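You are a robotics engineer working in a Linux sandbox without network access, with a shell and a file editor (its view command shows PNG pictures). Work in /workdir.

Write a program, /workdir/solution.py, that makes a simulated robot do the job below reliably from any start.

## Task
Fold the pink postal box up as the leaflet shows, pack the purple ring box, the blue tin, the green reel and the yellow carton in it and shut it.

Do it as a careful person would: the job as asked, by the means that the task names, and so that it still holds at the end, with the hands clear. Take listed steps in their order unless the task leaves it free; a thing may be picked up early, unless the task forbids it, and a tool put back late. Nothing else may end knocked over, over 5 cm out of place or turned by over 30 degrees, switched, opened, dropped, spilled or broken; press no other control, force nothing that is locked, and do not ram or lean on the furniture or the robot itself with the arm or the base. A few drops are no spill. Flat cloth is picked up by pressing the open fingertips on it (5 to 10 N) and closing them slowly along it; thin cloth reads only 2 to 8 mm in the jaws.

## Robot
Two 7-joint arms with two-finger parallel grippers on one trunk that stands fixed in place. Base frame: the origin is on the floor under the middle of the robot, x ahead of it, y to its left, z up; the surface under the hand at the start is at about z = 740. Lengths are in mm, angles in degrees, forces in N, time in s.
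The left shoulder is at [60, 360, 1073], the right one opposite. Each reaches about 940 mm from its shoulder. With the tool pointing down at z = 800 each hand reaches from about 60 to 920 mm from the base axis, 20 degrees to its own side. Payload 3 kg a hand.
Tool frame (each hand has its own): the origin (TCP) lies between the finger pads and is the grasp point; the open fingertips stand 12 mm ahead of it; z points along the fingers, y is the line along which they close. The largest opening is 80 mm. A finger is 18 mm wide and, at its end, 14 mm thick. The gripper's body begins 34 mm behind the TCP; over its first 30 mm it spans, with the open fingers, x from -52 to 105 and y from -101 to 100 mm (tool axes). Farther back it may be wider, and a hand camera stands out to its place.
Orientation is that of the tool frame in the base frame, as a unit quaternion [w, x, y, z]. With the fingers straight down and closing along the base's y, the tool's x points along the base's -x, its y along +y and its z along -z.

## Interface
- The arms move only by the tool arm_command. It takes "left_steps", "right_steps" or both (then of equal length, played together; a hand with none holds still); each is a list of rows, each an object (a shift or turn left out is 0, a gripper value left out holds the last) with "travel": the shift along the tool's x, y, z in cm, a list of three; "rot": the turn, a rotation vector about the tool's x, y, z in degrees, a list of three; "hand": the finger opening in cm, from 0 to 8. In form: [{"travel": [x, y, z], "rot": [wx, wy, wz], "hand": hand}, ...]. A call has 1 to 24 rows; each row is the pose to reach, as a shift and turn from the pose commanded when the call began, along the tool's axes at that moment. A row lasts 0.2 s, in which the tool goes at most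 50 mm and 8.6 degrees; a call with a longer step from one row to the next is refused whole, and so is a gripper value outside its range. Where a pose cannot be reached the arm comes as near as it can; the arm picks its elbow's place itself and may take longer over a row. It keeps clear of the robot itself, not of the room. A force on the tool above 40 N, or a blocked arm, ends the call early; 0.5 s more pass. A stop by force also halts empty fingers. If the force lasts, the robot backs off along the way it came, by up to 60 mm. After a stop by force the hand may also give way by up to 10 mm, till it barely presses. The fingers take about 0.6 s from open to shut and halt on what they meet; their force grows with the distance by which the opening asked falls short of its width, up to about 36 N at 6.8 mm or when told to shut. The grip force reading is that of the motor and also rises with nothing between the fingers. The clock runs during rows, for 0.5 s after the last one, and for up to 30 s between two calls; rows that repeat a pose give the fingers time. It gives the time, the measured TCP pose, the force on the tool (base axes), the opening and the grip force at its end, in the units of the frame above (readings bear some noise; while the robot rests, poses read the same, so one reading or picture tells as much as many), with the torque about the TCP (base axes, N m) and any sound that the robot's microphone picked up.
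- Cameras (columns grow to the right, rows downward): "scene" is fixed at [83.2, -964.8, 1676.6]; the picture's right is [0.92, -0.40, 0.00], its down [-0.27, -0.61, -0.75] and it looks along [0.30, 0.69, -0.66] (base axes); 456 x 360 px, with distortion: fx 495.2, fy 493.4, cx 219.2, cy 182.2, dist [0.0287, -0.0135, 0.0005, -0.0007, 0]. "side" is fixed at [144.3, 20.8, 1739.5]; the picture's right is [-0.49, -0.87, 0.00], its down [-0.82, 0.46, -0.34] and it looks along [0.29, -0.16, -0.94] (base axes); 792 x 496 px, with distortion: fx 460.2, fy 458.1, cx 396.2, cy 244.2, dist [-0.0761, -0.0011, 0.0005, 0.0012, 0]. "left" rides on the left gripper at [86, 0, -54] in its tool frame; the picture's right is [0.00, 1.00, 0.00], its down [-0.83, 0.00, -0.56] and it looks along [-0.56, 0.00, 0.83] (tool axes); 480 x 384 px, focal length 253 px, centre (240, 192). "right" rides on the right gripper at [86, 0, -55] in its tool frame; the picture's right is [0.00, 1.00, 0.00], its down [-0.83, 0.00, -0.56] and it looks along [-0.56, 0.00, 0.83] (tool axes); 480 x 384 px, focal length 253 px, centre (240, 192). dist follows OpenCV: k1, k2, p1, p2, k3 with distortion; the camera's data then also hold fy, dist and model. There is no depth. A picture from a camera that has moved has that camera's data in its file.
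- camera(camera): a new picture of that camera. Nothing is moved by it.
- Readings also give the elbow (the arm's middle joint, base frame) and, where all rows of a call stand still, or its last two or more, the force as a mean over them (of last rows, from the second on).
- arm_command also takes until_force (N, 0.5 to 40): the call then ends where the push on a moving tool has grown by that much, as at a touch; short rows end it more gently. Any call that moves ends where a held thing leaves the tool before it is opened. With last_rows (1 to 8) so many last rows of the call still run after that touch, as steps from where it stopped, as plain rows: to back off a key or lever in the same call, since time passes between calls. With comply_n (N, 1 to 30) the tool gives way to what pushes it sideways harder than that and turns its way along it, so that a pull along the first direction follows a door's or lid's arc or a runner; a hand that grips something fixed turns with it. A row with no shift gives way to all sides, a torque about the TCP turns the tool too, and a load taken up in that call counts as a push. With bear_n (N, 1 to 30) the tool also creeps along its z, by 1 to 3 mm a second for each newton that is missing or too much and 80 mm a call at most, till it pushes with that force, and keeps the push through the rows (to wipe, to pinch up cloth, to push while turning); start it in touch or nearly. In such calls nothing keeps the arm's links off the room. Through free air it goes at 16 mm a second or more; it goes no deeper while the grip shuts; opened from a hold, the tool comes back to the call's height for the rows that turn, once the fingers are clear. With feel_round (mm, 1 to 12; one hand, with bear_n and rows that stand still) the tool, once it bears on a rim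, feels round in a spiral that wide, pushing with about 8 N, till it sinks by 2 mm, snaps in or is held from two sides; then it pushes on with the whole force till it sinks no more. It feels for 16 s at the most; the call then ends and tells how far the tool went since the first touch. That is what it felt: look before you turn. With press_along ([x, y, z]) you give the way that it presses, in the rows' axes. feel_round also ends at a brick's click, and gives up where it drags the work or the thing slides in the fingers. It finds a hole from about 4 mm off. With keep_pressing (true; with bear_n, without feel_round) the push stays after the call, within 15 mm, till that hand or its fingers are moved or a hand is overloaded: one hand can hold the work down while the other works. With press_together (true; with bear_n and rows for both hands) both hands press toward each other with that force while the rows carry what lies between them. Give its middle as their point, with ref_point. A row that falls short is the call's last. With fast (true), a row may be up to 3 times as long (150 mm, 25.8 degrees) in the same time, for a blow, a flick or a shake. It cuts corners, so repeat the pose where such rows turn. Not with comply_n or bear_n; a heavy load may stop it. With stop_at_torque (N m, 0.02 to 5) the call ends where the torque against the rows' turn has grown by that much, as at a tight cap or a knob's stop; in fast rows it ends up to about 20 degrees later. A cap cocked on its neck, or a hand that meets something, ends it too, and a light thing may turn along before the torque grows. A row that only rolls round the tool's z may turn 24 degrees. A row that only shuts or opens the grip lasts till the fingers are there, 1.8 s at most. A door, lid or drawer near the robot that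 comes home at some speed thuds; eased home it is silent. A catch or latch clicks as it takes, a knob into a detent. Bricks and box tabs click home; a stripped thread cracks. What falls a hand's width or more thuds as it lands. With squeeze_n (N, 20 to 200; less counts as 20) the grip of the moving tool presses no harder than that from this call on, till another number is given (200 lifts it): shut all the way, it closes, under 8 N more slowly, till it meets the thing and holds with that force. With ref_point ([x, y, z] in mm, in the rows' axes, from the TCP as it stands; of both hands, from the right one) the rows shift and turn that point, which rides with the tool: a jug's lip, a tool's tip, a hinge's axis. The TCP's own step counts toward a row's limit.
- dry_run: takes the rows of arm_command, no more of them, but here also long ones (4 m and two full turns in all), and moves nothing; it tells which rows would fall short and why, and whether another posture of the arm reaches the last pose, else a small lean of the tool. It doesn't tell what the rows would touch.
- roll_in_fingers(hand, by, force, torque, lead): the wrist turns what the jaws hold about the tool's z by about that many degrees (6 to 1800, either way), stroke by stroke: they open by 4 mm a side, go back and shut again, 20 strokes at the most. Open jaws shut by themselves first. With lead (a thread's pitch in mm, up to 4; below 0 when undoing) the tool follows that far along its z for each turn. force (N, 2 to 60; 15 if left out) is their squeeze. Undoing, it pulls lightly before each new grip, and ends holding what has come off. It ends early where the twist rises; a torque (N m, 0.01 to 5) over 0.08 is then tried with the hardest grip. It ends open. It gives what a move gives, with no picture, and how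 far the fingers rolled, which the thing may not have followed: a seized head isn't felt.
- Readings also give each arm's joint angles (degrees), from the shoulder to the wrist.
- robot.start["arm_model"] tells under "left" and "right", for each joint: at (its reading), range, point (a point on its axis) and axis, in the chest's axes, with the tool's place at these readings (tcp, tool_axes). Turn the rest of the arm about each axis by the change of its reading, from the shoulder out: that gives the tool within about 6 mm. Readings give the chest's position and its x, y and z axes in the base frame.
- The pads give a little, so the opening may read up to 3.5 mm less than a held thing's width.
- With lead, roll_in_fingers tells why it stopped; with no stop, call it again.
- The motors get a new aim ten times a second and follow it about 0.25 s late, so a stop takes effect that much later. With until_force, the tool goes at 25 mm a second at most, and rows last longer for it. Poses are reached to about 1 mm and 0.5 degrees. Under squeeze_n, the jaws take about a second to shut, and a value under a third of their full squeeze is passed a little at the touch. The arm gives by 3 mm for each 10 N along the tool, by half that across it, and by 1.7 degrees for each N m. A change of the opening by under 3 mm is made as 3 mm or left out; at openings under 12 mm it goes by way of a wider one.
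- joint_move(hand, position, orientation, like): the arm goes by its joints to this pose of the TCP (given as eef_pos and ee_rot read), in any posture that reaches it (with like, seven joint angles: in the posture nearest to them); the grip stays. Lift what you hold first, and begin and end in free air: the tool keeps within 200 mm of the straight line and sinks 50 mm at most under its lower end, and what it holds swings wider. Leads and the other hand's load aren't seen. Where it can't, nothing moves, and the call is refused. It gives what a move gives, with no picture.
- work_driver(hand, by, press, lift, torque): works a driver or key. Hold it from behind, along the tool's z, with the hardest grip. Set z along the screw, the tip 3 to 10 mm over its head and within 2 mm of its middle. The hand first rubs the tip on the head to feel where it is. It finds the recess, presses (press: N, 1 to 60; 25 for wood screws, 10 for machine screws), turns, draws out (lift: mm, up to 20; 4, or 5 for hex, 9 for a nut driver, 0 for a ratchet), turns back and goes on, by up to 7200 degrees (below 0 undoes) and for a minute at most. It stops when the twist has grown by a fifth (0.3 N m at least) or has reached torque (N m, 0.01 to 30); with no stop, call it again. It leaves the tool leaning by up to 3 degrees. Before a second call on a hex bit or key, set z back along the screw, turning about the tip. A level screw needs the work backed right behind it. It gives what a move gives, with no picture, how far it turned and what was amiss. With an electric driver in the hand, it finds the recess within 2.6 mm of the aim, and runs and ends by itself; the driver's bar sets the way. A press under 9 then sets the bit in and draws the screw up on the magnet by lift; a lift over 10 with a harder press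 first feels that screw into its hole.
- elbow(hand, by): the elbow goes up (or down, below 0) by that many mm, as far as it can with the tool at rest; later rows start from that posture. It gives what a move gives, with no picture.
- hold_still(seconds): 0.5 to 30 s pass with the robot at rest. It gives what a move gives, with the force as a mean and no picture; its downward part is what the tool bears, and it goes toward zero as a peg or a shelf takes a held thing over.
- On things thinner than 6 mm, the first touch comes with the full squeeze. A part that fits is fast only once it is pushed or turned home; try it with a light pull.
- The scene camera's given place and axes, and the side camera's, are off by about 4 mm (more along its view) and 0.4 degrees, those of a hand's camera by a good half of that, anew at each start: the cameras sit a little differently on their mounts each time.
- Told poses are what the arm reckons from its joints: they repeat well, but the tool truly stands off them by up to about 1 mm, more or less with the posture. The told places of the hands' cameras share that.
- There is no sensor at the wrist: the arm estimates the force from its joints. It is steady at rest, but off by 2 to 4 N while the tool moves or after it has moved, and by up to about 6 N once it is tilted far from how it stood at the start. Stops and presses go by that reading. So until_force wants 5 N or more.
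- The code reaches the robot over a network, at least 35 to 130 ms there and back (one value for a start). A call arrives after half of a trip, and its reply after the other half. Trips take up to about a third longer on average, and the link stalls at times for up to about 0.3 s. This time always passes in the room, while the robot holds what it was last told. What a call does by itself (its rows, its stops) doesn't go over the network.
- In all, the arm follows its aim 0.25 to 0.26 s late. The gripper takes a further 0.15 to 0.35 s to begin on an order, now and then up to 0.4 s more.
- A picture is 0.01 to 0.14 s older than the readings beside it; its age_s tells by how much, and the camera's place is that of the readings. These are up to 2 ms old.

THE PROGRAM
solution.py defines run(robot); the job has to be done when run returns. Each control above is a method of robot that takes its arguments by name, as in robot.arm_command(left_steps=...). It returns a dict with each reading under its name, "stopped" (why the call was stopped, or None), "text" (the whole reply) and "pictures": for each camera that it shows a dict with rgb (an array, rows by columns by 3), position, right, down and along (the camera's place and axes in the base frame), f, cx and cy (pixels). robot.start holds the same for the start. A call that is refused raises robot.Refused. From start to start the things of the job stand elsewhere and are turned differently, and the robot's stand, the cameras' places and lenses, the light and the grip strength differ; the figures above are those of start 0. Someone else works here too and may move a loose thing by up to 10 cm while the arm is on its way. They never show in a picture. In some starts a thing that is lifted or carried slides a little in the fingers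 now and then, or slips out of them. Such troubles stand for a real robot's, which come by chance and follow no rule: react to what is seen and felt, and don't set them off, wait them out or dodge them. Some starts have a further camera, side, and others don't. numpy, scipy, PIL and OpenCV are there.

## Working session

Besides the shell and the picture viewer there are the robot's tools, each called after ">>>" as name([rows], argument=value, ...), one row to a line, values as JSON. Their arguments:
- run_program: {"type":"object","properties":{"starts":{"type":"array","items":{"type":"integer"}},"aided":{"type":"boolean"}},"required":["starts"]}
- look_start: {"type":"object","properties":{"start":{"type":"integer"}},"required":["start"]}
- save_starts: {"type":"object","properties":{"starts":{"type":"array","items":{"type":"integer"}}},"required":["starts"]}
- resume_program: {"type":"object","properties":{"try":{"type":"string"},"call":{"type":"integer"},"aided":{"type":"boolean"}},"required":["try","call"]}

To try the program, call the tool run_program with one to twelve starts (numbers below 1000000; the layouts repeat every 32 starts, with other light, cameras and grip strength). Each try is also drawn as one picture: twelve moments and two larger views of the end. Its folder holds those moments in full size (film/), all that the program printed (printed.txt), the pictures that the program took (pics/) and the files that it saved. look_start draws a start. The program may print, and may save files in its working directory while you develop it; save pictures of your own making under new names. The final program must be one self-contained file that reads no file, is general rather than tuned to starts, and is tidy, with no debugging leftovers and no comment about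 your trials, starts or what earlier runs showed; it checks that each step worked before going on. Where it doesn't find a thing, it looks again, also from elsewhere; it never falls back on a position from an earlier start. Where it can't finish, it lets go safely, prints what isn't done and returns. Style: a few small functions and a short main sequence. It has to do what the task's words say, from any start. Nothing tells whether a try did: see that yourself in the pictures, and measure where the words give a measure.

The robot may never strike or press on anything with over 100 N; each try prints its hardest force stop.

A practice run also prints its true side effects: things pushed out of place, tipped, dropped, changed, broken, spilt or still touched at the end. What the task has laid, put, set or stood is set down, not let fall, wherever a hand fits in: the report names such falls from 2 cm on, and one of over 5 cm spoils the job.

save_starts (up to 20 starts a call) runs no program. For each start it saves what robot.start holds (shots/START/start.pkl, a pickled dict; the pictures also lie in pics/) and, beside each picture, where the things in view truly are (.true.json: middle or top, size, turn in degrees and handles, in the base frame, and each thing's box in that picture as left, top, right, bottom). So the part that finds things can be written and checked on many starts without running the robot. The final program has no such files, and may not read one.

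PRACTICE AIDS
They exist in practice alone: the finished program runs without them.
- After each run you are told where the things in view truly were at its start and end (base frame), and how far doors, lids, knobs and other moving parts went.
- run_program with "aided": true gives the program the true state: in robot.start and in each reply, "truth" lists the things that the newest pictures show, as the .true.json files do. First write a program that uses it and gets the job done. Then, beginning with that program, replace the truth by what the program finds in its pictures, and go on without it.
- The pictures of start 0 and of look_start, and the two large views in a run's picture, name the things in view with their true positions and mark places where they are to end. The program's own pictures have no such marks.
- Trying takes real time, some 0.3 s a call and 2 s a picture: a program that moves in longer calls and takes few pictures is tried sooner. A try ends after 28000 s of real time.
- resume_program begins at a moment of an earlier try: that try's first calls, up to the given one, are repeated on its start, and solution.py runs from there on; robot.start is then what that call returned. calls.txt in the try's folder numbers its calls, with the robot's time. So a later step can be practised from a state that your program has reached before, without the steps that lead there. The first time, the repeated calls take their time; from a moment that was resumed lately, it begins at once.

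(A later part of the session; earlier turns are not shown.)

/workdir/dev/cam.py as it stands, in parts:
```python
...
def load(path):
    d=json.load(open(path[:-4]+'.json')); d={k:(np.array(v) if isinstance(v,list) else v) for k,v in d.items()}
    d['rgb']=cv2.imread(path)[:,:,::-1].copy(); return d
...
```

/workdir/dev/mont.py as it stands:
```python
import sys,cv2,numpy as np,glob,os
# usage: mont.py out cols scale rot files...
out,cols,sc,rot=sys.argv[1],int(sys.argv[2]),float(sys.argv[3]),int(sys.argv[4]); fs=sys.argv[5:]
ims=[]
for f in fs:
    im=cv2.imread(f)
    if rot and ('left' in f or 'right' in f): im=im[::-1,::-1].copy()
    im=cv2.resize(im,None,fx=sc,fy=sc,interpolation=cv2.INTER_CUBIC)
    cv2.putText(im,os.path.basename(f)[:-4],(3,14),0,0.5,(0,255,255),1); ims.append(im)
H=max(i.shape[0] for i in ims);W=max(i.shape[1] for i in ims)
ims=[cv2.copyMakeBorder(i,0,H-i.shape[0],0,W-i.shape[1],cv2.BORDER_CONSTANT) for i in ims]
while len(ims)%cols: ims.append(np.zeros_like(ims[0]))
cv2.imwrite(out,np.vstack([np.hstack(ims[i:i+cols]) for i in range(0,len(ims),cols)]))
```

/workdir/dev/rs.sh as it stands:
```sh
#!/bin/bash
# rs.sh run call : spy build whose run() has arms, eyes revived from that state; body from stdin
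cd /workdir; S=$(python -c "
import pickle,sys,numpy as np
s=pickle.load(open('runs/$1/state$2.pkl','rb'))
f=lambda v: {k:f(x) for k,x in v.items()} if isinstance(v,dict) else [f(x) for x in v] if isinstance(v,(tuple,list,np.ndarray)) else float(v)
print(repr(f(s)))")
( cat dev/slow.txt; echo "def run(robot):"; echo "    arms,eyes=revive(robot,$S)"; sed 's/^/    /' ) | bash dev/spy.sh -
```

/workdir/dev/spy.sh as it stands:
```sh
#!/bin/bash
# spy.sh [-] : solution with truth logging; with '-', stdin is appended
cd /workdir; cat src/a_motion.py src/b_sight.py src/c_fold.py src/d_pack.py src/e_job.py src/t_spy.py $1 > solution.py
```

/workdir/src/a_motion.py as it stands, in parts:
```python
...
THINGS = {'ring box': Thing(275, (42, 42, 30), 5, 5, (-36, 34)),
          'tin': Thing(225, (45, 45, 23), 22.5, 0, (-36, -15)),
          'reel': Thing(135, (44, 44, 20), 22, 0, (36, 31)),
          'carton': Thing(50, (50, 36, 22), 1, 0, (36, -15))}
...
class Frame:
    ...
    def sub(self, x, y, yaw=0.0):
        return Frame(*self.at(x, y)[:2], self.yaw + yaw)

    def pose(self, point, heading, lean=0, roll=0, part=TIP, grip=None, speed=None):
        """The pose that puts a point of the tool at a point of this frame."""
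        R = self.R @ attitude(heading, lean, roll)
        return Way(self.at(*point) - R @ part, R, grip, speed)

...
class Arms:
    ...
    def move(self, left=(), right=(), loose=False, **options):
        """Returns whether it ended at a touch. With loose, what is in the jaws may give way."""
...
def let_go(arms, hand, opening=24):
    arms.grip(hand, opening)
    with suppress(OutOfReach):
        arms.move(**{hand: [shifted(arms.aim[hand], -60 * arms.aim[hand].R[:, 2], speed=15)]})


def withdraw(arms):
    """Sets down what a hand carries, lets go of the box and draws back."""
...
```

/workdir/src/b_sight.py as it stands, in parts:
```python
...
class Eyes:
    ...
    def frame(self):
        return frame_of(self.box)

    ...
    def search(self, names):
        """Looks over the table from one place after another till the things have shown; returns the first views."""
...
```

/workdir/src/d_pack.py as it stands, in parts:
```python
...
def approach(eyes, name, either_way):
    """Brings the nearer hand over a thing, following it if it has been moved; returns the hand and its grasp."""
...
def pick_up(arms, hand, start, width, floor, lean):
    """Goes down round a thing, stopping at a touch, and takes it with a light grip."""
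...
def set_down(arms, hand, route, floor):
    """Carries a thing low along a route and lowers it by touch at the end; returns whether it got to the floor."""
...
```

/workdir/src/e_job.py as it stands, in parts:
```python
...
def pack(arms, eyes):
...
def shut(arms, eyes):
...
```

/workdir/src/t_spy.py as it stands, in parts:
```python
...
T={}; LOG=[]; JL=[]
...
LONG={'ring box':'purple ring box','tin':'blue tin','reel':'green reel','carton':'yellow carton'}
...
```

>>> resume_program(try="127_start1021", call=428, aided=true)

```text
start 1021: the program crashed; ended at 1211 s after 111 calls; force stops 0; side effects: none; picture: runs/129_start1021/film.png
truly, at the start (base frame, mm): pink postal box middle [593.0, -1.0, 741.0], turned -103.0 degrees; purple ring box middle [597.0, 196.0, 755.0], turned 174.0 degrees; pink postal box inside top [595.0, -2.0, 743.0], turned -103.0 degrees; blue tin middle [742.0, 238.0, 751.0], turned 77.0 degrees; green reel middle [536.0, -200.0, 750.0], turned 108.0 degrees; yellow carton middle [724.0, -290.0, 751.0], turned -62.0 degrees; pink postal box left front ear middle [532.0, 134.0, 741.0], turned to -0.0 degrees (shut 90.0, open 0.0); pink postal box left side middle [620.0, 114.0, 741.0], turned to 0.0 degrees (shut 90.0, open 0.0); pink postal box left back ear middle [705.0, 94.0, 741.0], turned to 0.0 degrees (shut 90.0, open 0.0); pink postal box wall top middle [483.0, 24.0, 741.0], turned to -0.0 degrees (shut 90.0, open 0.0); pink postal box front wall middle [507.0, 18.0, 741.0], turned to -0.0 degrees (shut 90.0, open 0.0); pink postal box inner wall middle [459.0, 29.0, 741.0], turned to 0.0 degrees (shut 90.0, open 0.0); pink postal box right side middle [567.0, -117.0, 741.0], turned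 to 0.0 degrees (shut 90.0, open 0.0); pink postal box right back ear middle [652.0, -136.0, 741.0], turned to 0.0 degrees (shut 90.0, open 0.0); pink postal box right front ear middle [479.0, -96.0, 741.0], turned to -0.0 degrees (shut 90.0, open 0.0); pink postal box right lid wing middle [739.0, -145.0, 741.0], turned to 0.0 degrees (shut 90.0, open 0.0)
truly, at the end (base frame, mm): pink postal box middle [508.0, -38.0, 741.0], turned -90.0 degrees; purple ring box middle [544.0, -3.0, 758.0], turned -90.0 degrees; pink postal box inside top [510.0, -38.0, 743.0], turned -90.0 degrees; blue tin middle [493.0, -3.0, 754.0], turned 15.0 degrees; green reel middle [539.0, -75.0, 753.0], turned 88.0 degrees; yellow carton middle [493.0, -75.0, 754.0], turned -91.0 degrees; pink postal box right lid wing middle [650.0, -130.0, 818.0], turned to 94.4 degrees (shut 90.0, open 0.0); pink postal box left lid wing middle [651.0, 52.0, 819.0], turned to 93.2 degrees (shut 90.0, open 0.0); pink postal box right side middle [507.0, -135.0, 763.0], turned to 89.1 degrees (shut 90.0, open 0.0); pink postal box left side middle [508.0, 58.0, 763.0], turned to 90.0 degrees (shut 90.0, open 0.0); pink postal box right back ear middle [572.0, -111.0, 763.0], turned to 87.7 degrees (shut 90.0, open 0.0); pink postal box left back ear middle [573.0, 33.0, 763.0], turned to 87.3 degrees (shut 90.0, open 0.0); pink postal box wall top middle [444.0, -38.0, 785.0], turned to 90.0 degrees (shut 90.0, open 0.0); pink postal box lid flap middle [703.0, -40.0, 857.0], turned to 68.4 degrees (shut 90.0, open 0.0); pink postal box lid middle [658.0, -39.0, 804.0], turned to -0.0 degrees (shut 90.0, open 0.0); pink postal box inner wall middle [448.0, -38.0, 763.0], turned to 89.1 degrees (shut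 90.0, open 0.0)
truly, parts that move: pink postal box left front ear turns from 90 (shut) to 0 (open) degrees: -0 at the start, -0 to -0 on the way, -0 at the end; pink postal box left side turns from 90 (shut) to 0 (open) degrees: 0 at the start, 0 to 90 on the way, 90 at the end; pink postal box left back ear turns from 90 (shut) to 0 (open) degrees: 0 at the start, 0 to 87.3 on the way, 87.3 at the end; pink postal box wall top turns from 90 (shut) to 0 (open) degrees: -0 at the start, -0 to 90 on the way, 90 at the end; pink postal box front wall turns from 90 (shut) to 0 (open) degrees: -0 at the start, -0 to 89.3 on the way, 89.3 at the end; pink postal box inner wall turns from 90 (shut) to 0 (open) degrees: 0 at the start, 0 to 89.1 on the way, 89.1 at the end; pink postal box right side turns from 90 (shut) to 0 (open) degrees: 0 at the start, 0 to 89.1 on the way, 89.1 at the end; pink postal box right back ear turns from 90 (shut) to 0 (open) degrees: 0 at the start, 0 to 87.7 on the way, 87.7 at the end
#9 507 -39 -91 q0.64,0.59,0.78 back32
 #12 carton unseen
{'ring box': [42.0, 42.0, 30.0], 'tin': [23.0, 45.0, 45.0], 'reel': [44.0, 44.0, 20.0], 'carton': [50.0, 36.0, 22.0]}
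#43 507 -39 -91 q0.61,0.59,0.75
 #46 tin unseen
#86 507 -39 -91 q0.75,0.74,0.77 lid7/0
#111 507 -39 -91 q0.75,0.73,0.75 lid7/0
Traceback (most recent call last):
  File "solution.py", line 1241, in run
    eyes.box.update(top=85); pack(arms,eyes); shut(arms,eyes)
                             ~~~~^^^^^^^^^^^
  File "solution.py", line 1116, in pack
    repeat(arms, lambda: put_in(arms, eyes, name), lambda: look(name), lambda: packed(name), 7)
    ~~~~~~^^^^^^^^^^^^^^^^^^^^^^^^^^^^^^^^^^^^^^^^^^^^^^^^^^^^^^^^^^^^^^^^^^^^^^^^^^^^^^^^^^^^^
  File "solution.py", line 1011, in repeat
    look()
    ~~~~^^
  File "solution.py", line 1116, in <lambda>
    repeat(arms, lambda: put_in(arms, eyes, name), lambda: look(name), lambda: packed(name), 7)
                                                           ~~~~^^^^^^
  File "solution.py", line 1108, in look
    eyes.look({'back': eyes.box['back']})
    ~~~~~~~~~^^^^^^^^^^^^^^^^^^^^^^^^^^^^
  File "solution.py", line 1188, in look
    try: return _look(self,expected,*a)
                ~~~~~^^^^^^^^^^^^^^^^^^
  File "solution.py", line 557, in look
    raise Trouble('I cannot make out the box')
<run_path>.Trouble: I cannot make out the box
```

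```bash
cd /workdir && grep -h " q" runs/{091,092,093,105}_*/log.txt | awk '{print $NF}' | sort | uniq -c; grep -h " q" runs/{091,092,093,105}_*/log.txt | grep -E "pack|shut" | head -20; cat runs/105_start20/log.txt | tail -12; ls runs/105_start20/state*.pkl | tail -30 | tr '\n' ' '
```

```text
      3 fold_front
     22 make_room
      3 place_blank
     17 shut
#380 519 -40 0 q0.84 shut
#386 514 -40 0 q0.83 shut
#402 513 -41 0 q0.84 back87 lid96 flap85 shut
#357 498 -41 -1 q0.85 back88 lid96 flap85 shut
#350 517 -40 0 q0.82 shut
#358 573 -41 -1 q0.86 shut
#356 501 -38 1 q0.82 back88 lid96 flap85 shut
#378 514 -39 0 q0.86 back88 lid95 flap85 shut
#335 517 -40 0 q0.85 shut
#351 518 -40 0 q0.83 back88 lid94 flap85 shut
#376 574 -40 0 q0.85 shut
#385 514 -41 0 q0.85 shut
#391 511 -39 0 q0.86 shut
#363 500 -38 0 q0.84 shut
#350 514 -40 0 q0.84 shut
#366 515 -40 0 ERR 2.1 0.0 0.3 q0.84 back87 lid96 flap85 shut
#418 516 -37 1 q0.85 back87 lid94 flap85 shut
#243 505 -38 -90 flap64 fold_flap
#252 506 -38 -91 lw14 fold_wings
#263 507 -37 -91 rw24 fold_wings
#274 507 -38 -91 lw94 fold_wings
#289 507 -37 -91 rw95 fold_wings
#301 508 -38 -90 base0 back37 pack
#319 508 -38 -90 pack
#335 508 -38 -90 pack
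#354 508 -38 -90 pack
#371 508 -38 -90 pack
#385 514 -41 0 q0.85 shut
#401 514 -43 0 back88 lid92 flap85 shut
runs/105_start20/state107.pkl runs/105_start20/state117.pkl runs/105_start20/state135.pkl runs/105_start20/state153.pkl runs/105_start20/state158.pkl runs/105_start20/state185.pkl runs/105_start20/state203.pkl runs/105_start20/state221.pkl runs/105_start20/state230.pkl runs/105_start20/state243.pkl runs/105_start20/state252.pkl runs/105_start20/state263.pkl runs/105_start20/state274.pkl runs/105_start20/state289.pkl runs/105_start20/state301.pkl runs/105_start20/state319.pkl runs/105_start20/state335.pkl runs/105_start20/state354.pkl runs/105_start20/state371.pkl runs/105_start20/state385.pkl runs/105_start20/state401.pkl runs/105_start20/state53.pkl runs/105_start20/state6.pkl runs/105_start20/state62.pkl runs/105_start20/state69.pkl runs/105_start20/state79.pkl runs/105_start20/state88.pkl runs/105_start20/state97.pkl 
```

```bash
cd /workdir && cat > dev/tip.txt <<'E'
def say(tag):
    print(tag,{k:(eyes.sizes[k],T[LONG[k]]['centre']) for k in THINGS if LONG[k] in T})
def tip_over(name,either=False):
    hand,start,width=approach(eyes,name,either)
    pick_up(arms,hand,start,width,0,-36)
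    at=lambda z,lean,v=15: start.pose((0,0,z),0,lean,speed=v)
    arms.move(**{hand:[at(60,-36),at(60,36),at(32,36,5)]})
    let_go(arms,hand,width+12)
E
(cat dev/tip.txt; cat <<'E'
for name in THINGS:
    try: tip_over(name)
    except Trouble as t: print(name,t); withdraw(arms)
eyes.search(THINGS); say('tipped')
_put=put_in
def put(a,e,name):
    try: _put(a,e,name)
    finally: print('put',name,arms.robot.n,e.sizes[name],T[LONG[name]]['centre'])
globals()['put_in']=put
pack(arms,eyes); say('packed')
E
) | bash dev/rs.sh 105_start20 301
```

```text
(no output)
```

>>> resume_program(try="105_start20", call=301, aided=true)

```text
start 20: the program ran to its end; ended at 1166 s after 188 calls; force stops 0; side effects: none; picture: runs/130_start20/film.png
truly, at the start (base frame, mm): pink postal box middle [607.0, -99.0, 741.0], turned -95.0 degrees; purple ring box middle [691.0, 208.0, 755.0], turned 66.0 degrees; pink postal box inside top [608.0, -100.0, 743.0], turned -95.0 degrees; blue tin middle [736.0, 125.0, 751.0], turned -72.0 degrees; green reel middle [616.0, -460.0, 750.0], turned 57.0 degrees; yellow carton middle [706.0, -287.0, 751.0], turned -171.0 degrees; pink postal box right front ear middle [506.0, -209.0, 741.0], turned to -0.0 degrees (shut 90.0, open 0.0); pink postal box right side middle [596.0, -217.0, 741.0], turned to 0.0 degrees (shut 90.0, open 0.0); pink postal box front wall middle [519.0, -92.0, 741.0], turned to -0.0 degrees (shut 90.0, open 0.0); pink postal box right back ear middle [684.0, -224.0, 741.0], turned to 0.0 degrees (shut 90.0, open 0.0); pink postal box wall top middle [494.0, -90.0, 741.0], turned to -0.0 degrees (shut 90.0, open 0.0); pink postal box inner wall middle [469.0, -88.0, 741.0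], turned to 0.0 degrees (shut 90.0, open 0.0); pink postal box left side middle [617.0, 18.0, 741.0], turned to 0.0 degrees (shut 90.0, open 0.0); pink postal box left back ear middle [704.0, 11.0, 741.0], turned to 0.0 degrees (shut 90.0, open 0.0); pink postal box left front ear middle [527.0, 26.0, 741.0], turned to -0.0 degrees (shut 90.0, open 0.0); pink postal box back wall middle [694.0, -107.0, 741.0], turned to -0.0 degrees (shut 90.0, open 0.0)
truly, at the end (base frame, mm): pink postal box middle [508.0, -38.0, 741.0], turned -91.0 degrees; purple ring box middle [542.0, -3.0, 758.0], turned 90.0 degrees; pink postal box inside top [510.0, -38.0, 743.0], turned -91.0 degrees; blue tin middle [493.0, -3.0, 754.0], turned 125.0 degrees; green reel middle [539.0, -75.0, 753.0], turned 47.0 degrees; yellow carton middle [491.0, -74.0, 754.0], turned -90.0 degrees; pink postal box lid middle [658.0, -39.0, 805.0], turned to -0.0 degrees (shut 90.0, open 0.0); pink postal box left lid wing middle [652.0, 52.0, 819.0], turned to 92.6 degrees (shut 90.0, open 0.0); pink postal box back wall middle [592.0, -39.0, 755.0], turned to 37.1 degrees (shut 90.0, open 0.0); pink postal box left back ear middle [574.0, 34.0, 763.0], turned to 86.6 degrees (shut 90.0, open 0.0); pink postal box lid flap middle [703.0, -40.0, 858.0], turned to 66.2 degrees (shut 90.0, open 0.0); pink postal box wall top middle [445.0, -37.0, 785.0], turned to 89.2 degrees (shut 90.0, open 0.0); pink postal box right back ear middle [572.0, -111.0, 763.0], turned to 88.1 degrees (shut 90.0, open 0.0); pink postal box right lid wing middle [650.0, -130.0, 819.0], turned to 94.3 degrees (shut 90.0, open 0.0); pink postal box left side middle [509.0, 59.0, 763.0], turned to 89.9 degrees (shut 90.0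, open 0.0); pink postal box inner wall middle [449.0, -37.0, 764.0], turned to 89.9 degrees (shut 90.0, open 0.0)
truly, parts that move: pink postal box right front ear turns from 90 (shut) to 0 (open) degrees: -0 at the start, -0 to 151.4 on the way, 89.5 at the end; pink postal box right side turns from 90 (shut) to 0 (open) degrees: 0 at the start, 0 to 132.2 on the way, 89.1 at the end; pink postal box front wall turns from 90 (shut) to 0 (open) degrees: -0 at the start, -0 to 91.3 on the way, 89.3 at the end; pink postal box right back ear turns from 90 (shut) to 0 (open) degrees: 0 at the start, 0 to 153.7 on the way, 88.1 at the end; pink postal box wall top turns from 90 (shut) to 0 (open) degrees: -0 at the start, -0 to 97.6 on the way, 89.2 at the end; pink postal box inner wall turns from 90 (shut) to 0 (open) degrees: 0 at the start, 0 to 108.7 on the way, 89.9 at the end; pink postal box left side turns from 90 (shut) to 0 (open) degrees: 0 at the start, 0 to 132.7 on the way, 89.9 at the end; pink postal box left back ear turns from 90 (shut) to 0 (open) degrees: 0 at the start, 0 to 150.7 on the way, 86.6 at the end
 #30 elbows 342.0 -548.0
 #31 elbows 342.0 -547.2
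 #32 elbows 342.0 -542.2
 #33 elbows 342.0 -494.0
 #34 elbows 342.0 -494.0
tipped {'ring box': ([30.0, 42.0, 42.0], [659.0, 348.0, 761.0]), 'tin': ([45.0, 45.0, 23.0], [514.0, 344.0, 771.0]), 'reel': ([20.0, 44.0, 44.0], [616.0, -460.0, 750.0]), 'carton': ([22.0, 50.0, 36.0], [468.0, -423.0, 751.0])}
put ring box 62 [30.0, 42.0, 42.0] [659.0, 348.0, 761.0]
 #70 ring box unseen
put ring box 86 [42.0, 42.0, 30.0] [659.0, 348.0, 761.0]
put tin 102 [45.0, 45.0, 23.0] [493.0, -3.0, 754.0]
put reel 121 [20.0, 44.0, 44.0] [633.0, -426.0, 750.0]
 #127 reel unseen
put reel 141 [44.0, 44.0, 20.0] [538.0, -75.0, 753.0]
put carton 160 [22.0, 50.0, 36.0] [489.0, -425.0, 751.0]
 #168 carton unseen
put carton 182 [50.0, 36.0, 22.0] [491.0, -74.0, 754.0]
packed {'ring box': ([42.0, 42.0, 30.0], [542.0, -3.0, 758.0]), 'tin': ([45.0, 45.0, 23.0], [493.0, -3.0, 754.0]), 'reel': ([44.0, 44.0, 20.0], [539.0, -75.0, 753.0]), 'carton': ([50.0, 36.0, 22.0], [491.0, -74.0, 754.0])}
```

```bash
cd /workdir && ls runs/130_start20/pics/*.png | xargs -n1 basename | tr '\n' ' '
```

```text
349_right.png 354_left.png 365_left.png 376_right.png 387_right.png 397_left.png 398_right.png 404_left.png 406_left.png 416_left.png 417_right.png 422_left.png 426_left.png 427_right.png 431_left.png 441_left.png 442_right.png 445_left.png 447_left.png 458_left.png 459_right.png 462_left.png 465_right.png 467_right.png 478_left.png 479_right.png 482_left.png 484_left.png 485_right.png 488_right.png 498_left.png 499_right.png 502_left.png 506_right.png 508_right.png 520_left.png 521_right.png 524_left.png 526_left.png 527_right.png 530_right.png 541_left.png 542_right.png 545_left.png 
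```

```bash
cd /workdir && P=runs/130_start20/pics && python dev/mont.py /tmp/m1.png 3 1 0 $P/397_left.png $P/398_right.png $P/406_left.png $P/431_left.png $P/447_left.png $P/467_right.png $P/488_right.png $P/508_right.png $P/545_left.png
```

```text
(no output)
```

View /tmp/m1.png

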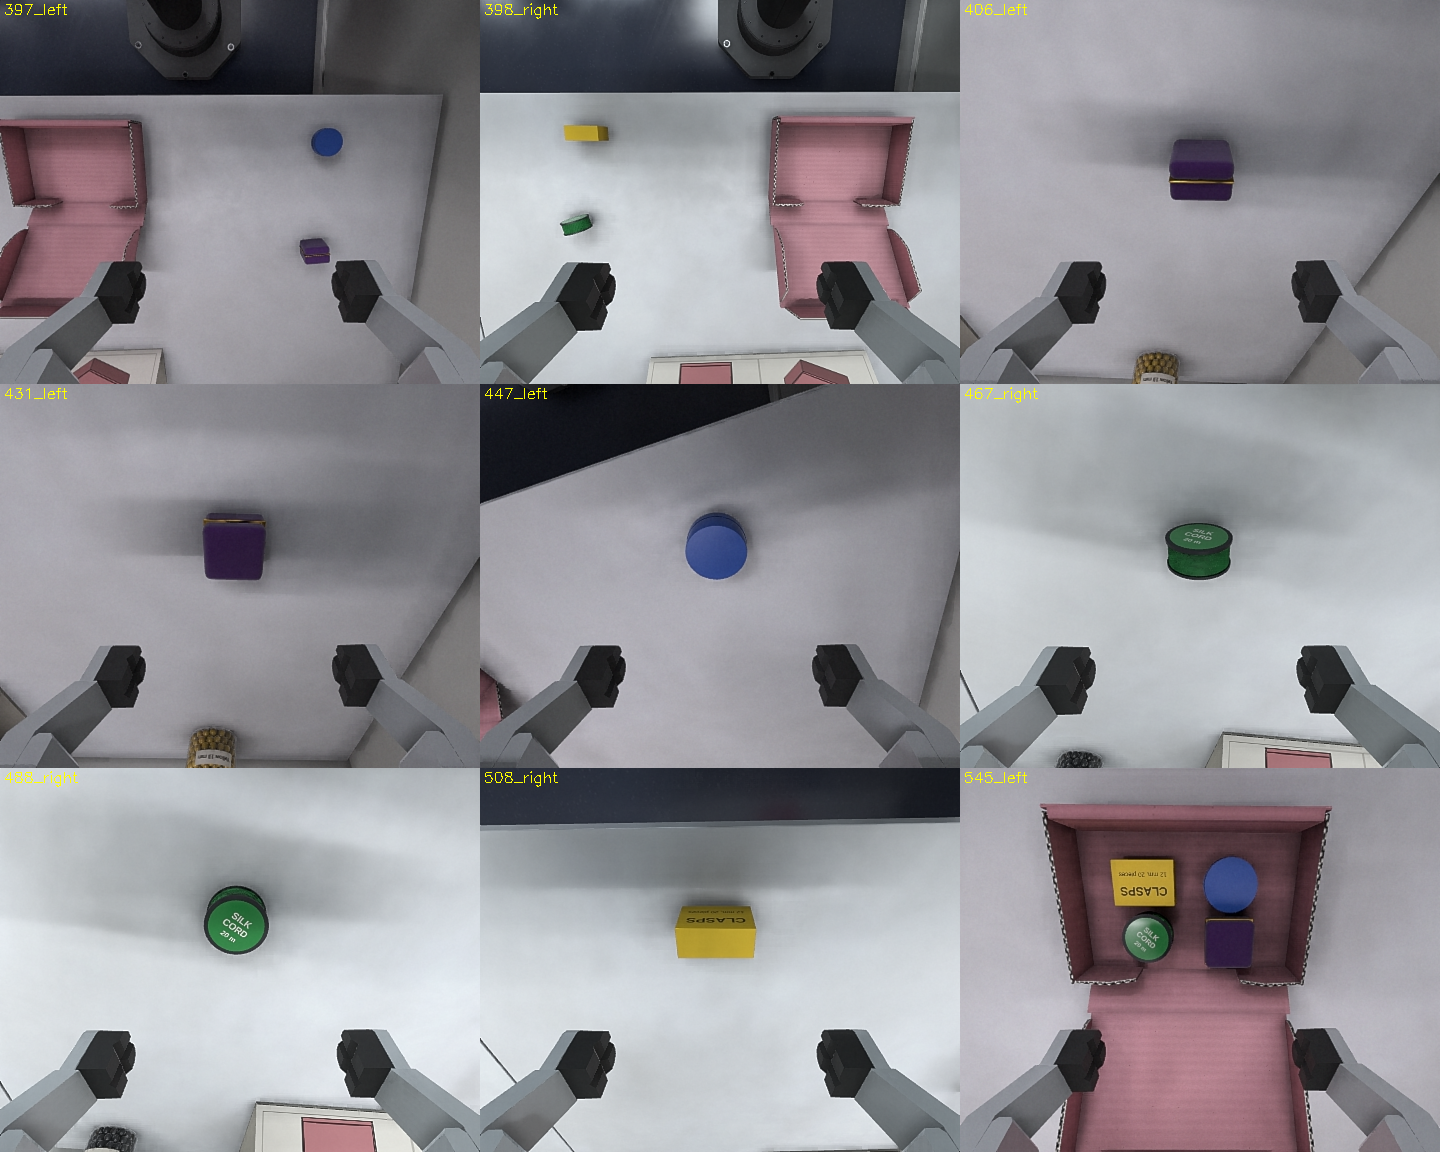

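```bash
cd /workdir; (cat dev/tip.txt; cat <<'E'
def into(name,x,y,yaw):
    hand,start,width=approach(eyes,name,False)
    pick_up(arms,hand,start,width,0,0)
    set_down(arms,hand,[(eyes.frame.sub(np.sign(x)*240,0,270),45,0),(eyes.frame.sub(x,y,yaw),62,0)],3); let_go(arms,hand,width+9)
for name in ('ring box','reel','carton'):
    try: tip_over(name)
    except Trouble as t: print(name,t); withdraw(arms)
eyes.search(THINGS)
into('ring box',-45,10,270); into('reel',60,-34,270)
eyes.search(THINGS); print(eyes.sizes)
_put=put_in
def put(a,e,name):
    try: _put(a,e,name)
    finally: print('put',name,arms.robot.n,e.sizes[name])
globals()['put_in']=put
pack(arms,eyes); shut(arms,eyes)
E
) | bash dev/rs.sh 105_start20 301
```

```text
(no output)
```

>>> resume_program(try="105_start20", call=301, aided=true)

```text
start 20: the program crashed; ended at 1200 s after 218 calls; force stops 0; side effects: none; picture: runs/131_start20/film.png
truly, at the start (base frame, mm): pink postal box middle [607.0, -99.0, 741.0], turned -95.0 degrees; purple ring box middle [691.0, 208.0, 755.0], turned 66.0 degrees; pink postal box inside top [608.0, -100.0, 743.0], turned -95.0 degrees; blue tin middle [736.0, 125.0, 751.0], turned -72.0 degrees; green reel middle [616.0, -460.0, 750.0], turned 57.0 degrees; yellow carton middle [706.0, -287.0, 751.0], turned -171.0 degrees; pink postal box right front ear middle [506.0, -209.0, 741.0], turned to -0.0 degrees (shut 90.0, open 0.0); pink postal box right side middle [596.0, -217.0, 741.0], turned to 0.0 degrees (shut 90.0, open 0.0); pink postal box front wall middle [519.0, -92.0, 741.0], turned to -0.0 degrees (shut 90.0, open 0.0); pink postal box right back ear middle [684.0, -224.0, 741.0], turned to 0.0 degrees (shut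 90.0, open 0.0); pink postal box wall top middle [494.0, -90.0, 741.0], turned to -0.0 degrees (shut 90.0, open 0.0); pink postal box inner wall middle [469.0, -88.0, 741.0], turned to 0.0 degrees (shut 90.0, open 0.0); pink postal box left side middle [617.0, 18.0, 741.0], turned to 0.0 degrees (shut 90.0, open 0.0); pink postal box left back ear middle [704.0, 11.0, 741.0], turned to 0.0 degrees (shut 90.0, open 0.0); pink postal box left front ear middle [527.0, 26.0, 741.0], turned to -0.0 degrees (shut 90.0, open 0.0); pink postal box back wall middle [694.0, -107.0, 741.0], turned to -0.0 degrees (shut 90.0, open 0.0)
truly, at the end (base frame, mm): pink postal box middle [501.0, -60.0, 741.0], turned -88.0 degrees; purple ring box middle [533.0, -22.0, 758.0], turned -87.0 degrees; pink postal box inside top [503.0, -60.0, 743.0], turned -88.0 degrees; blue tin middle [485.0, -25.0, 754.0], turned -43.0 degrees; green reel middle [468.0, -120.0, 753.0], turned 47.0 degrees; yellow carton middle [468.0, -423.0, 751.0], turned -90.0 degrees; pink postal box lid middle [651.0, -54.0, 805.0], turned to -0.1 degrees (shut 90.0, open 0.0); pink postal box back wall middle [585.0, -57.0, 755.0], turned to 37.1 degrees (shut 90.0, open 0.0); pink postal box left lid wing middle [640.0, 37.0, 819.0], turned to 92.6 degrees (shut 90.0, open 0.0); pink postal box left back ear middle [563.0, 14.0, 763.0], turned to 86.6 degrees (shut 90.0, open 0.0); pink postal box wall top middle [437.0, -63.0, 785.0], turned to 89.2 degrees (shut 90.0, open 0.0); pink postal box lid flap middle [696.0, -52.0, 858.0], turned to 66.2 degrees (shut 90.0, open 0.0); pink postal box right back ear middle [568.0, -130.0, 763.0], turned to 88.1 degrees (shut 90.0, open 0.0); pink postal box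 right lid wing middle [647.0, -145.0, 819.0], turned to 94.3 degrees (shut 90.0, open 0.0); pink postal box left side middle [497.0, 36.0, 763.0], turned to 89.9 degrees (shut 90.0, open 0.0); pink postal box inner wall middle [441.0, -63.0, 764.0], turned to 89.9 degrees (shut 90.0, open 0.0)
truly, parts that move: pink postal box right front ear turns from 90 (shut) to 0 (open) degrees: -0 at the start, -0 to 89.5 on the way, 89.5 at the end; pink postal box right side turns from 90 (shut) to 0 (open) degrees: 0 at the start, 0 to 89.1 on the way, 89 at the end; pink postal box front wall turns from 90 (shut) to 0 (open) degrees: -0 at the start, -0 to 89.3 on the way, 89.3 at the end; pink postal box right back ear turns from 90 (shut) to 0 (open) degrees: 0 at the start, 0 to 88.1 on the way, 88.1 at the end; pink postal box wall top turns from 90 (shut) to 0 (open) degrees: -0 at the start, -0 to 89.2 on the way, 89.2 at the end; pink postal box inner wall turns from 90 (shut) to 0 (open) degrees: 0 at the start, 0 to 89.9 on the way, 89.9 at the end; pink postal box left side turns from 90 (shut) to 0 (open) degrees: 0 at the start, 0 to 89.9 on the way, 89.9 at the end; pink postal box left back ear turns from 90 (shut) to 0 (open) degrees: 0 at the start, 0 to 86.6 on the way, 86.6 at the end
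 #14 elbows 431.9 -356.9
 #14 the left forearm leant on something, up to 119 N | stopped in row 6 (left hand): the arm was blocked (forearm on something outside
reel stopped in row 6 (left hand): the arm was blocked (forearm on something outside); the commanded pose is now the measured one
 #15 elbows 430.8 -356.9
 #15 the left forearm leant on something, up to 35 N
 #16 elbows 430.1 -356.9
 #17 elbows 431.0 -356.9
 #17 the left forearm leant on something, up to 28 N | stopped in row 4 (left hand): the arm was blocked (forearm on something outside)
carton stopped in row 4 (left hand): the arm was blocked (forearm on something outside); the commanded pose is now the measured one
 #18 elbows 431.0 -356.9
 #18 the left forearm leant on something, up to 8 N
 #19 elbows 431.0 -356.9
 #20 the left forearm leant on something, up to 8 N
{'ring box': [30.0, 42.0, 42.0], 'tin': [45.0, 45.0, 23.0], 'reel': [44.0, 44.0, 20.0], 'carton': [50.0, 36.0, 22.0]}
 #56 ring box off [-2.4 -2.5]
put ring box 65 [30.0, 42.0, 42.0]
 #71 ring box unseen
put ring box 85 [42.0, 42.0, 30.0]
 #91 ring box off [2.7 1.9]
put tin 101 [45.0, 45.0, 23.0]
 #110 reel off [7.8 4.8]
put reel 112 [44.0, 44.0, 20.0]
Drawing back: a finger landed on something
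put reel 129 [20.0, 44.0, 44.0]
Drawing back: a finger landed on something
put reel 144 [20.0, 44.0, 44.0]
Drawing back: a finger landed on something
put reel 161 [20.0, 44.0, 44.0]
Drawing back: a finger landed on something
put reel 176 [20.0, 44.0, 44.0]
Drawing back: a finger landed on something
put reel 195 [20.0, 44.0, 44.0]
Drawing back: a finger landed on something
put reel 210 [20.0, 44.0, 44.0]
Drawing back: a finger landed on something
Traceback (most recent call last):
  File "solution.py", line 1262, in run
    pack(arms,eyes); shut(arms,eyes)
    ~~~~^^^^^^^^^^^
  File "solution.py", line 1116, in pack
    repeat(arms, lambda: put_in(arms, eyes, name), lambda: look(name), lambda: packed(name), 7)
    ~~~~~~^^^^^^^^^^^^^^^^^^^^^^^^^^^^^^^^^^^^^^^^^^^^^^^^^^^^^^^^^^^^^^^^^^^^^^^^^^^^^^^^^^^^^
  File "solution.py", line 1012, in repeat
    raise Trouble(f'it is not right after {tries} tries')
<run_path>.Trouble: it is not right after 7 tries
```

```bash
cd /workdir && python - <<'E'
import pickle,numpy as np
np.set_printoptions(suppress=True,linewidth=200)
for run,rng in (('131_start20',list(range(1,23))+list(range(56,70))),('130_start20',list(range(52,66))+list(range(114,124))+list(range(153,163)))):
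    print(run)
    for n,k,lp,lj,le,rp,rj,re in pickle.load(open('runs/%s/joints.pkl'%run,'rb')):
        if n in rng:
            if run[:3]=='131' or n<100: print(n,k[:5],'L',np.round(lp).astype(int),np.round(lj).astype(int),np.round(le).astype(int))
            else: print(n,k[:5],'R',np.round(rp).astype(int),np.round(rj).astype(int),np.round(re).astype(int))
E
```

```text
131_start20
1 arm_c L [523 109 992] [ 63   1 -35 131   4  45 -45] [ 135  317 1388]
2 arm_c L [523 109 992] [ 63   1 -35 131   4  45 -45] [ 135  317 1388]
3 joint L [523 109 992] [ 63   1 -35 131   4  45 -45] [ 135  317 1388]
4 arm_c L [669 347 862] [ 43  37 -44 112  36  46 -21] [ 272  240 1291]
6 arm_c L [673 344 805] [ 25  62 -36  70  28  94 -13] [ 362  274 1163]
7 arm_c L [674 344 760] [ 23  66 -34  68  29  91 -13] [ 370  278 1137]
8 arm_c L [674 344 760] [ 23  66 -34  68  29  91 -13] [ 369  277 1137]
9 arm_c L [660 345 782] [  34   42  -26  112  138    8 -117] [ 302  242 1258]
10 arm_c L [659 345 781] [  34   42  -26  112  138    8 -117] [ 302  242 1258]
11 arm_c L [624 344 830] [  38   32  -29  122  138    6 -119] [ 264  253 1304]
12 arm_c L [624 344 937] [ 15  14  -1 131  93  -8 -82] [ 210  322 1361]
13 joint L [624 344 937] [  2  11   7 143  37 -12 -30] [ 202  344 1367]
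14 arm_c L [624 339 936] [-54  17  55 144   7  -8 -31] [ 196  432 1361]
15 arm_c L [624 339 937] [-54  17  55 144   7  -8 -31] [ 195  431 1361]
16 joint L [624 338 937] [-54  17  55 144   7  -8 -31] [ 196  430 1362]
17 arm_c L [625 337 938] [-54  17  56 144   6  -8 -31] [ 195  431 1362]
18 arm_c L [625 337 938] [-54  17  56 144   6  -8 -31] [ 195  431 1362]
19 joint L [625 337 938] [-54  17  56 144   6  -8 -31] [ 195  431 1362]
20 arm_c L [ 524  220 1081] [ 83   6 -71 112   9  88  10] [ 144  312 1385]
57 arm_c L [516   4 807] [ 16  31  20 125  -5  21 -52] [ 271  271 1305]
58 arm_c L [516   4 762] [ 18  37  17 123  -7  16 -51] [ 293  258 1278]
59 arm_c L [516   4 761] [ 18  37  18 123  -7  16 -52] [ 294  260 1277]
60 arm_c L [665 344 815] [  0  30   1 121   8  19 -29] [ 291  357 1304]
61 arm_c L [666 345 815] [ 10  31  -8 122  10  18  -6] [ 290  330 1303]
62 arm_c L [675 345 780] [ 6 59 -8 68  6 90 -2] [ 373  337 1164]
63 arm_c L [675 344 762] [ 6 61 -7 67  6 89 -2] [ 376  337 1152]
64 arm_c L [675 344 762] [ 6 61 -7 67  6 89 -2] [ 376  337 1153]
65 arm_c L [711 345 810] [  5  67  -7  49   6 101  -1] [ 383  344 1120]
66 arm_c L [524 108 993] [ 17   1  11 131   4  46 -45] [ 137  320 1388]
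69 arm_c L [524 108 993] [ 17   1  11 131   4  46 -45] [ 138  320 1388]
130_start20
53 arm_c L [657 346 863] [ -8  26   9 117  -6  38  12] [ 270  375 1323]
55 arm_c L [657 347 807] [ -4  31   5 123 -12  17  17] [ 291  371 1303]
56 arm_c L [657 348 758] [ -3  38   3 121 -13  12  18] [ 318  369 1273]
57 arm_c L [658 348 758] [ -3  38   3 121 -13  12  18] [ 318  368 1273]
58 arm_c L [666 344 799] [ -6  33   7 121 -12  17  10] [ 300  377 1294]
59 arm_c L [675 345 780] [-5 59  9 68 -6 90  4] [ 373  373 1164]
60 arm_c L [676 345 763] [-4 62  8 67 -6 89  4] [ 377  372 1152]
61 arm_c L [675 345 763] [-4 61  8 67 -6 89  4] [ 376  373 1153]
62 arm_c L [711 346 811] [ -3  67   8  49  -6 101   4] [ 383  365 1122]
63 arm_c L [523 108 992] [  0   1  28 131   3  46 -44] [ 138  321 1388]
114 arm_c R [ 609 -456  807] [ -9  26   0 131  15  14 -36] [ 271 -393 1320]
115 arm_c R [ 609 -457  758] [-11  34   2 128  16   9 -38] [ 300 -403 1290]
116 arm_c R [ 609 -456  758] [-11  34   2 128  16   9 -38] [ 300 -404 1290]
117 arm_c R [ 616 -425  798] [  1  28  -6 130  16  12 -19] [ 281 -364 1313]
118 arm_c R [ 625 -425  780] [  5  51 -13  86   6  81 -10] [ 356 -353 1211]
119 arm_c R [ 626 -425  761] [  5  53 -13  85   6  80 -10] [ 361 -354 1199]
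120 arm_c R [ 626 -425  761] [  5  53 -13  85   6  80 -10] [ 361 -354 1200]
121 arm_c R [ 661 -426  806] [  4  54 -13  74   6  89  -9] [ 364 -358 1192]
122 arm_c R [ 525 -185  992] [ 15  -4   4 136   5  45 -53] [ 117 -338 1394]
153 arm_c R [ 460 -424  808] [-15  12   8 159  13  -1 -20] [ 204 -386 1365]
154 arm_c R [ 460 -424  758] [-16  23   9 156  12  -9 -20] [ 256 -404 1331]
155 arm_c R [ 460 -424  759] [-16  23   9 156  12  -9 -20] [ 255 -403 1331]
156 arm_c R [ 464 -425  799] [-15  14   8 158  12  -2 -20] [ 215 -390 1359]
157 arm_c R [ 473 -425  781] [  4  30 -11 124   1  63  -8] [ 290 -359 1305]
158 arm_c R [ 473 -425  762] [  4  33 -11 124   2  61  -8] [ 300 -359 1295]
159 arm_c R [ 473 -425  762] [  4  33 -11 124   2  61  -8] [ 300 -359 1295]
160 arm_c R [ 509 -425  810] [  4  30 -11 117   1  70  -8] [ 291 -359 1304]
161 arm_c R [ 510 -425  937] [  5  16 -12 116  -1  84  -7] [ 228 -363 1353]
162 joint R [ 510 -425  937] [  5  17 -12 116  -1  84  -7] [ 229 -363 1352]
```

```bash
cd /workdir && ls runs/131_start20/pics/*.png | xargs -n1 basename | tr '\n' ' '; cat dev/fake.py | head -60; cat dev/fk.py
```

```text
350_right.png 355_left.png 371_left.png 372_right.png 378_left.png 389_right.png 402_left.png 403_right.png 406_left.png 408_left.png 420_left.png 421_right.png 424_left.png 426_left.png 427_right.png 430_left.png 441_left.png 442_right.png 445_left.png 447_left.png 457_left.png 458_right.png 461_left.png 465_right.png 471_left.png 472_right.png 477_left.png 480_right.png 482_right.png 488_left.png 489_right.png 492_left.png 496_right.png 498_right.png 504_left.png 505_right.png 508_left.png 513_right.png 515_right.png 521_left.png 522_right.png 525_left.png 529_right.png 531_right.png 539_left.png 540_right.png 543_left.png 548_right.png 550_right.png 556_left.png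 557_right.png 561_left.png 564_right.png 566_right.png 572_left.png 573_right.png 576_left.png import sys; sys.path.insert(0,'/workdir/dev')
from fk import *
from scipy.optimize import least_squares
exec(''.join(open('/workdir/src/%s.py'%n).read() for n in ('a_motion','c_fold','d_pack')))
def ik(hand,p,R,q0):
    def res(v):
        q=np.insert(v,2,0); P,A,T=fk(hand,q); return np.r_[P[-1]-p,200*Ro.from_matrix(T.T@R.T).as_rotvec()]
    r=least_squares(res,np.delete(q0,2),max_nfev=12); return np.insert(r.x,2,0),np.linalg.norm(r.fun)
class FA(Arms):
    def __init__(s):
        s.clicks=0; s.aim={HAND[k]:aside(k) for k in HAND}; s.q={h:np.array([10,10,0,130,0,50,0.]) for h in s.aim}; s.log=[]
        s.reply={h+'_joint angles':[0]*7 for h in s.aim}
    def measured(s,h): return s.aim[h]
    def opening(s,h): return 3
    def wait(s,t): pass
    def straighten(s,h): pass
    def move(s,left=(),right=(),**o):
        lists={h:w for h,w in (('left',left),('right',right)) if len(w)}
        for i in range(max(len(left),len(right))):
            for h,w in lists.items():
                s.aim[h]=Way(*w[min(i,len(w)-1)][:2]); s.q[h],e=ik(h,*s.aim[h][:2],s.q[h])
            W={h:fk(h,s.q[h])[0][4] for h in s.q}
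            s.log.append((np.linalg.norm(W['left']-W['right']),min(s.q[h][5] for h in s.q),min(s.q[h][3] for h in s.q)))
def test(name,fn):
    a=FA(); fn(a); L=np.array(a.log[2:]); return '%s w%d j6 %d j4 %d'%(name,*L.min(0))
def benches(edge):
    return (Frame(np.clip(edge+175,486,630),MIDDLE,-90),Frame(np.interp(edge,(300,380,460),(420,500,516)),MIDDLE,-90),Frame(max(edge+115,500),MIDDLE,0))
if __name__=='__main__':
  for edge in (300,350,400,460,500):
    f,g,h=benches(edge)
    print(edge,*[test(*t) for t in [('liftL',lambda a:lift_side(a,f,-1)),('liftR',lambda a:lift_side(a,f,1)),('sideL',lambda a:crease_side(a,f,-1,134)),('sideR',lambda a:crease_side(a,f,1,134)),
      ('earsL',lambda a:fold_ears(a,f,-1,(-1,1),{-1:78,1:78})),('earsR',lambda a:fold_ears(a,f,1,(-1,1),{-1:78,1:78})),('square',lambda a:square_sides(a,f)),
      ('front',lambda a:(pinch_side(a,f,-1,25,15,78),sweep_front(a,f),pinch_front(a,f))),('seat',lambda a:(pinch_side(a,f,-1,25,15,78),sweep_front(a,f),pinch_front(a,f),let_go(a,'left'),seat_tabs(a,f))),('back',lambda a:crease_back(a,f,g)),('liftflap',lambda a:lift_flap(a,g)),('flap',lambda a:crease_flap(a,g,128)),
      ('liftwingL',lambda a:lift_wing(a,g,-1)),('liftwingR',lambda a:lift_wing(a,g,1)),('wingL',lambda a:crease_wing(a,g,-1,172)),('wingR',lambda a:crease_wing(a,g,1,172)),('shut',lambda a:shut_lid(a,h,36))]],sep=' | ')
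import pickle,numpy as np
from scipy.spatial.transform import Rotation as Ro
S=pickle.load(open('/workdir/shots/0/start.pkl','rb'))
def fk(hand,q):
    m=S['arm_model'][hand]; P=np.array(m['point']+[m['tcp']],float); A=np.array(m['axis'],float); T=np.array(m['tool_axes'],float)
    for i in range(7):
        R=Ro.from_rotvec(A[i]*np.radians(q[i]-m['at'][i])).as_matrix()
        P[i+1:]=P[i]+(P[i+1:]-P[i])@R.T; A[i+1:]=A[i+1:]@R.T; T=T@R.T
    return P+(0,0,1073),A,T
```

```bash
cd /workdir
python - <<'E'
import pickle,numpy as np,glob,re
rows=[]
for p in sorted(glob.glob('runs/*/joints.pkl')):
    if p[5:8] not in ('091','092','093','105'): continue
    try: L=[(int(l.split()[0][1:]),l.split()[-1]) for l in open(p.replace('joints.pkl','log.txt'))]
    except: continue
    for n,k,lp,lj,le,rp,rj,re_ in pickle.load(open(p,'rb')):
        st=next((s for m,s in L if m>=n),'end')
        rows.append((st,p[5:-11],n,lj[5],rj[5],le[1],re_[1],lj[2],rj[2],lj[4],rj[4]))
for st in dict.fromkeys(r[0] for r in rows):
    R=[r for r in rows if r[0]==st]; A=np.array([r[3:] for r in R])
    print('%-12s minj6 %4.0f %4.0f  elbow L %4.0f (%s) R %4.0f  j3 L %4.0f..%3.0f R %4.0f..%3.0f |j5| %3.0f %3.0f'%(st,A[:,0].min(),A[:,1].min(),A[:,2].max(),R[A[:,2].argmax()][1:3],A[:,3].min(),A[:,4].min(),A[:,4].max(),A[:,5].min(),A[:,5].max(),abs(A[:,6]).max(),abs(A[:,7]).max()))
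print(sorted({(r[1],r[0]) for r in rows if r[5]>405}))
E
grep -l "leant" runs/*/printed.txt | tr '\n' ' '; grep -h "leant" runs/0[89]*/printed.txt runs/1[0-2]*/printed.txt | cut -c1-140 | head
```

```text
make_room    minj6   44   44  elbow L  348 (('092_start39', 4)) R -356  j3 L   -7.. 20 R   -1.. 18 |j5|  13  13
place_blank  minj6   -2    5  elbow L  379 (('093_start46', 33)) R -478  j3 L  -15.. 30 R  -47.. 50 |j5|  22  40
fold_sides   minj6    9    9  elbow L  327 (('093_start26', 84)) R -345  j3 L  -20.. 24 R  -21.. 23 |j5|  29  46
tuck_ears    minj6    8   12  elbow L  327 (('093_start26', 156)) R -344  j3 L  -41.. 38 R  -41.. 35 |j5|  54  59
fold_front   minj6   10    4  elbow L  327 (('093_start26', 159)) R -389  j3 L  -15.. 21 R  -17.. 27 |j5|  32  36
fold_back    minj6   10   26  elbow L  340 (('092_start47', 171)) R -380  j3 L  -19.. 50 R  -14.. 15 |j5| 116  39
fold_flap    minj6   18   24  elbow L  339 (('105_start31', 236)) R -369  j3 L   -0.. 47 R  -11.. 39 |j5| 116  40
fold_wings   minj6   25   22  elbow L  362 (('105_start13', 263)) R -379  j3 L   -2.. 45 R   -9.. 38 |j5|  38  30
pack         minj6   -4    5  elbow L  416 (('105_start31', 356)) R -412  j3 L  -55.. 15 R  -24.. 18 |j5|  46  26
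shut         minj6    1   30  elbow L  390 (('105_start22', 389)) R -402  j3 L  -34.. 18 R  -41.. 43 |j5|  89  91
end          minj6   23   44  elbow L  337 (('092_start46', 16)) R -356  j3 L   -7.. 11 R    2.. 18 |j5|  12  14
[('105_start29', 'pack'), ('105_start31', 'pack')]
runs/036_start22/printed.txt runs/056_start16/printed.txt runs/059_start16/printed.txt runs/060_start16/printed.txt runs/069_start16/printed.txt runs/070_start16/printed.txt runs/131_start20/printed.txt 
```

```bash
cd /workdir && P=runs/131_start20/pics && python dev/mont.py /tmp/m1.png 3 1 0 $P/408_left.png $P/461_left.png $P/465_right.png $P/477_left.png $P/482_right.png $P/566_right.png
```

```text
(no output)
```

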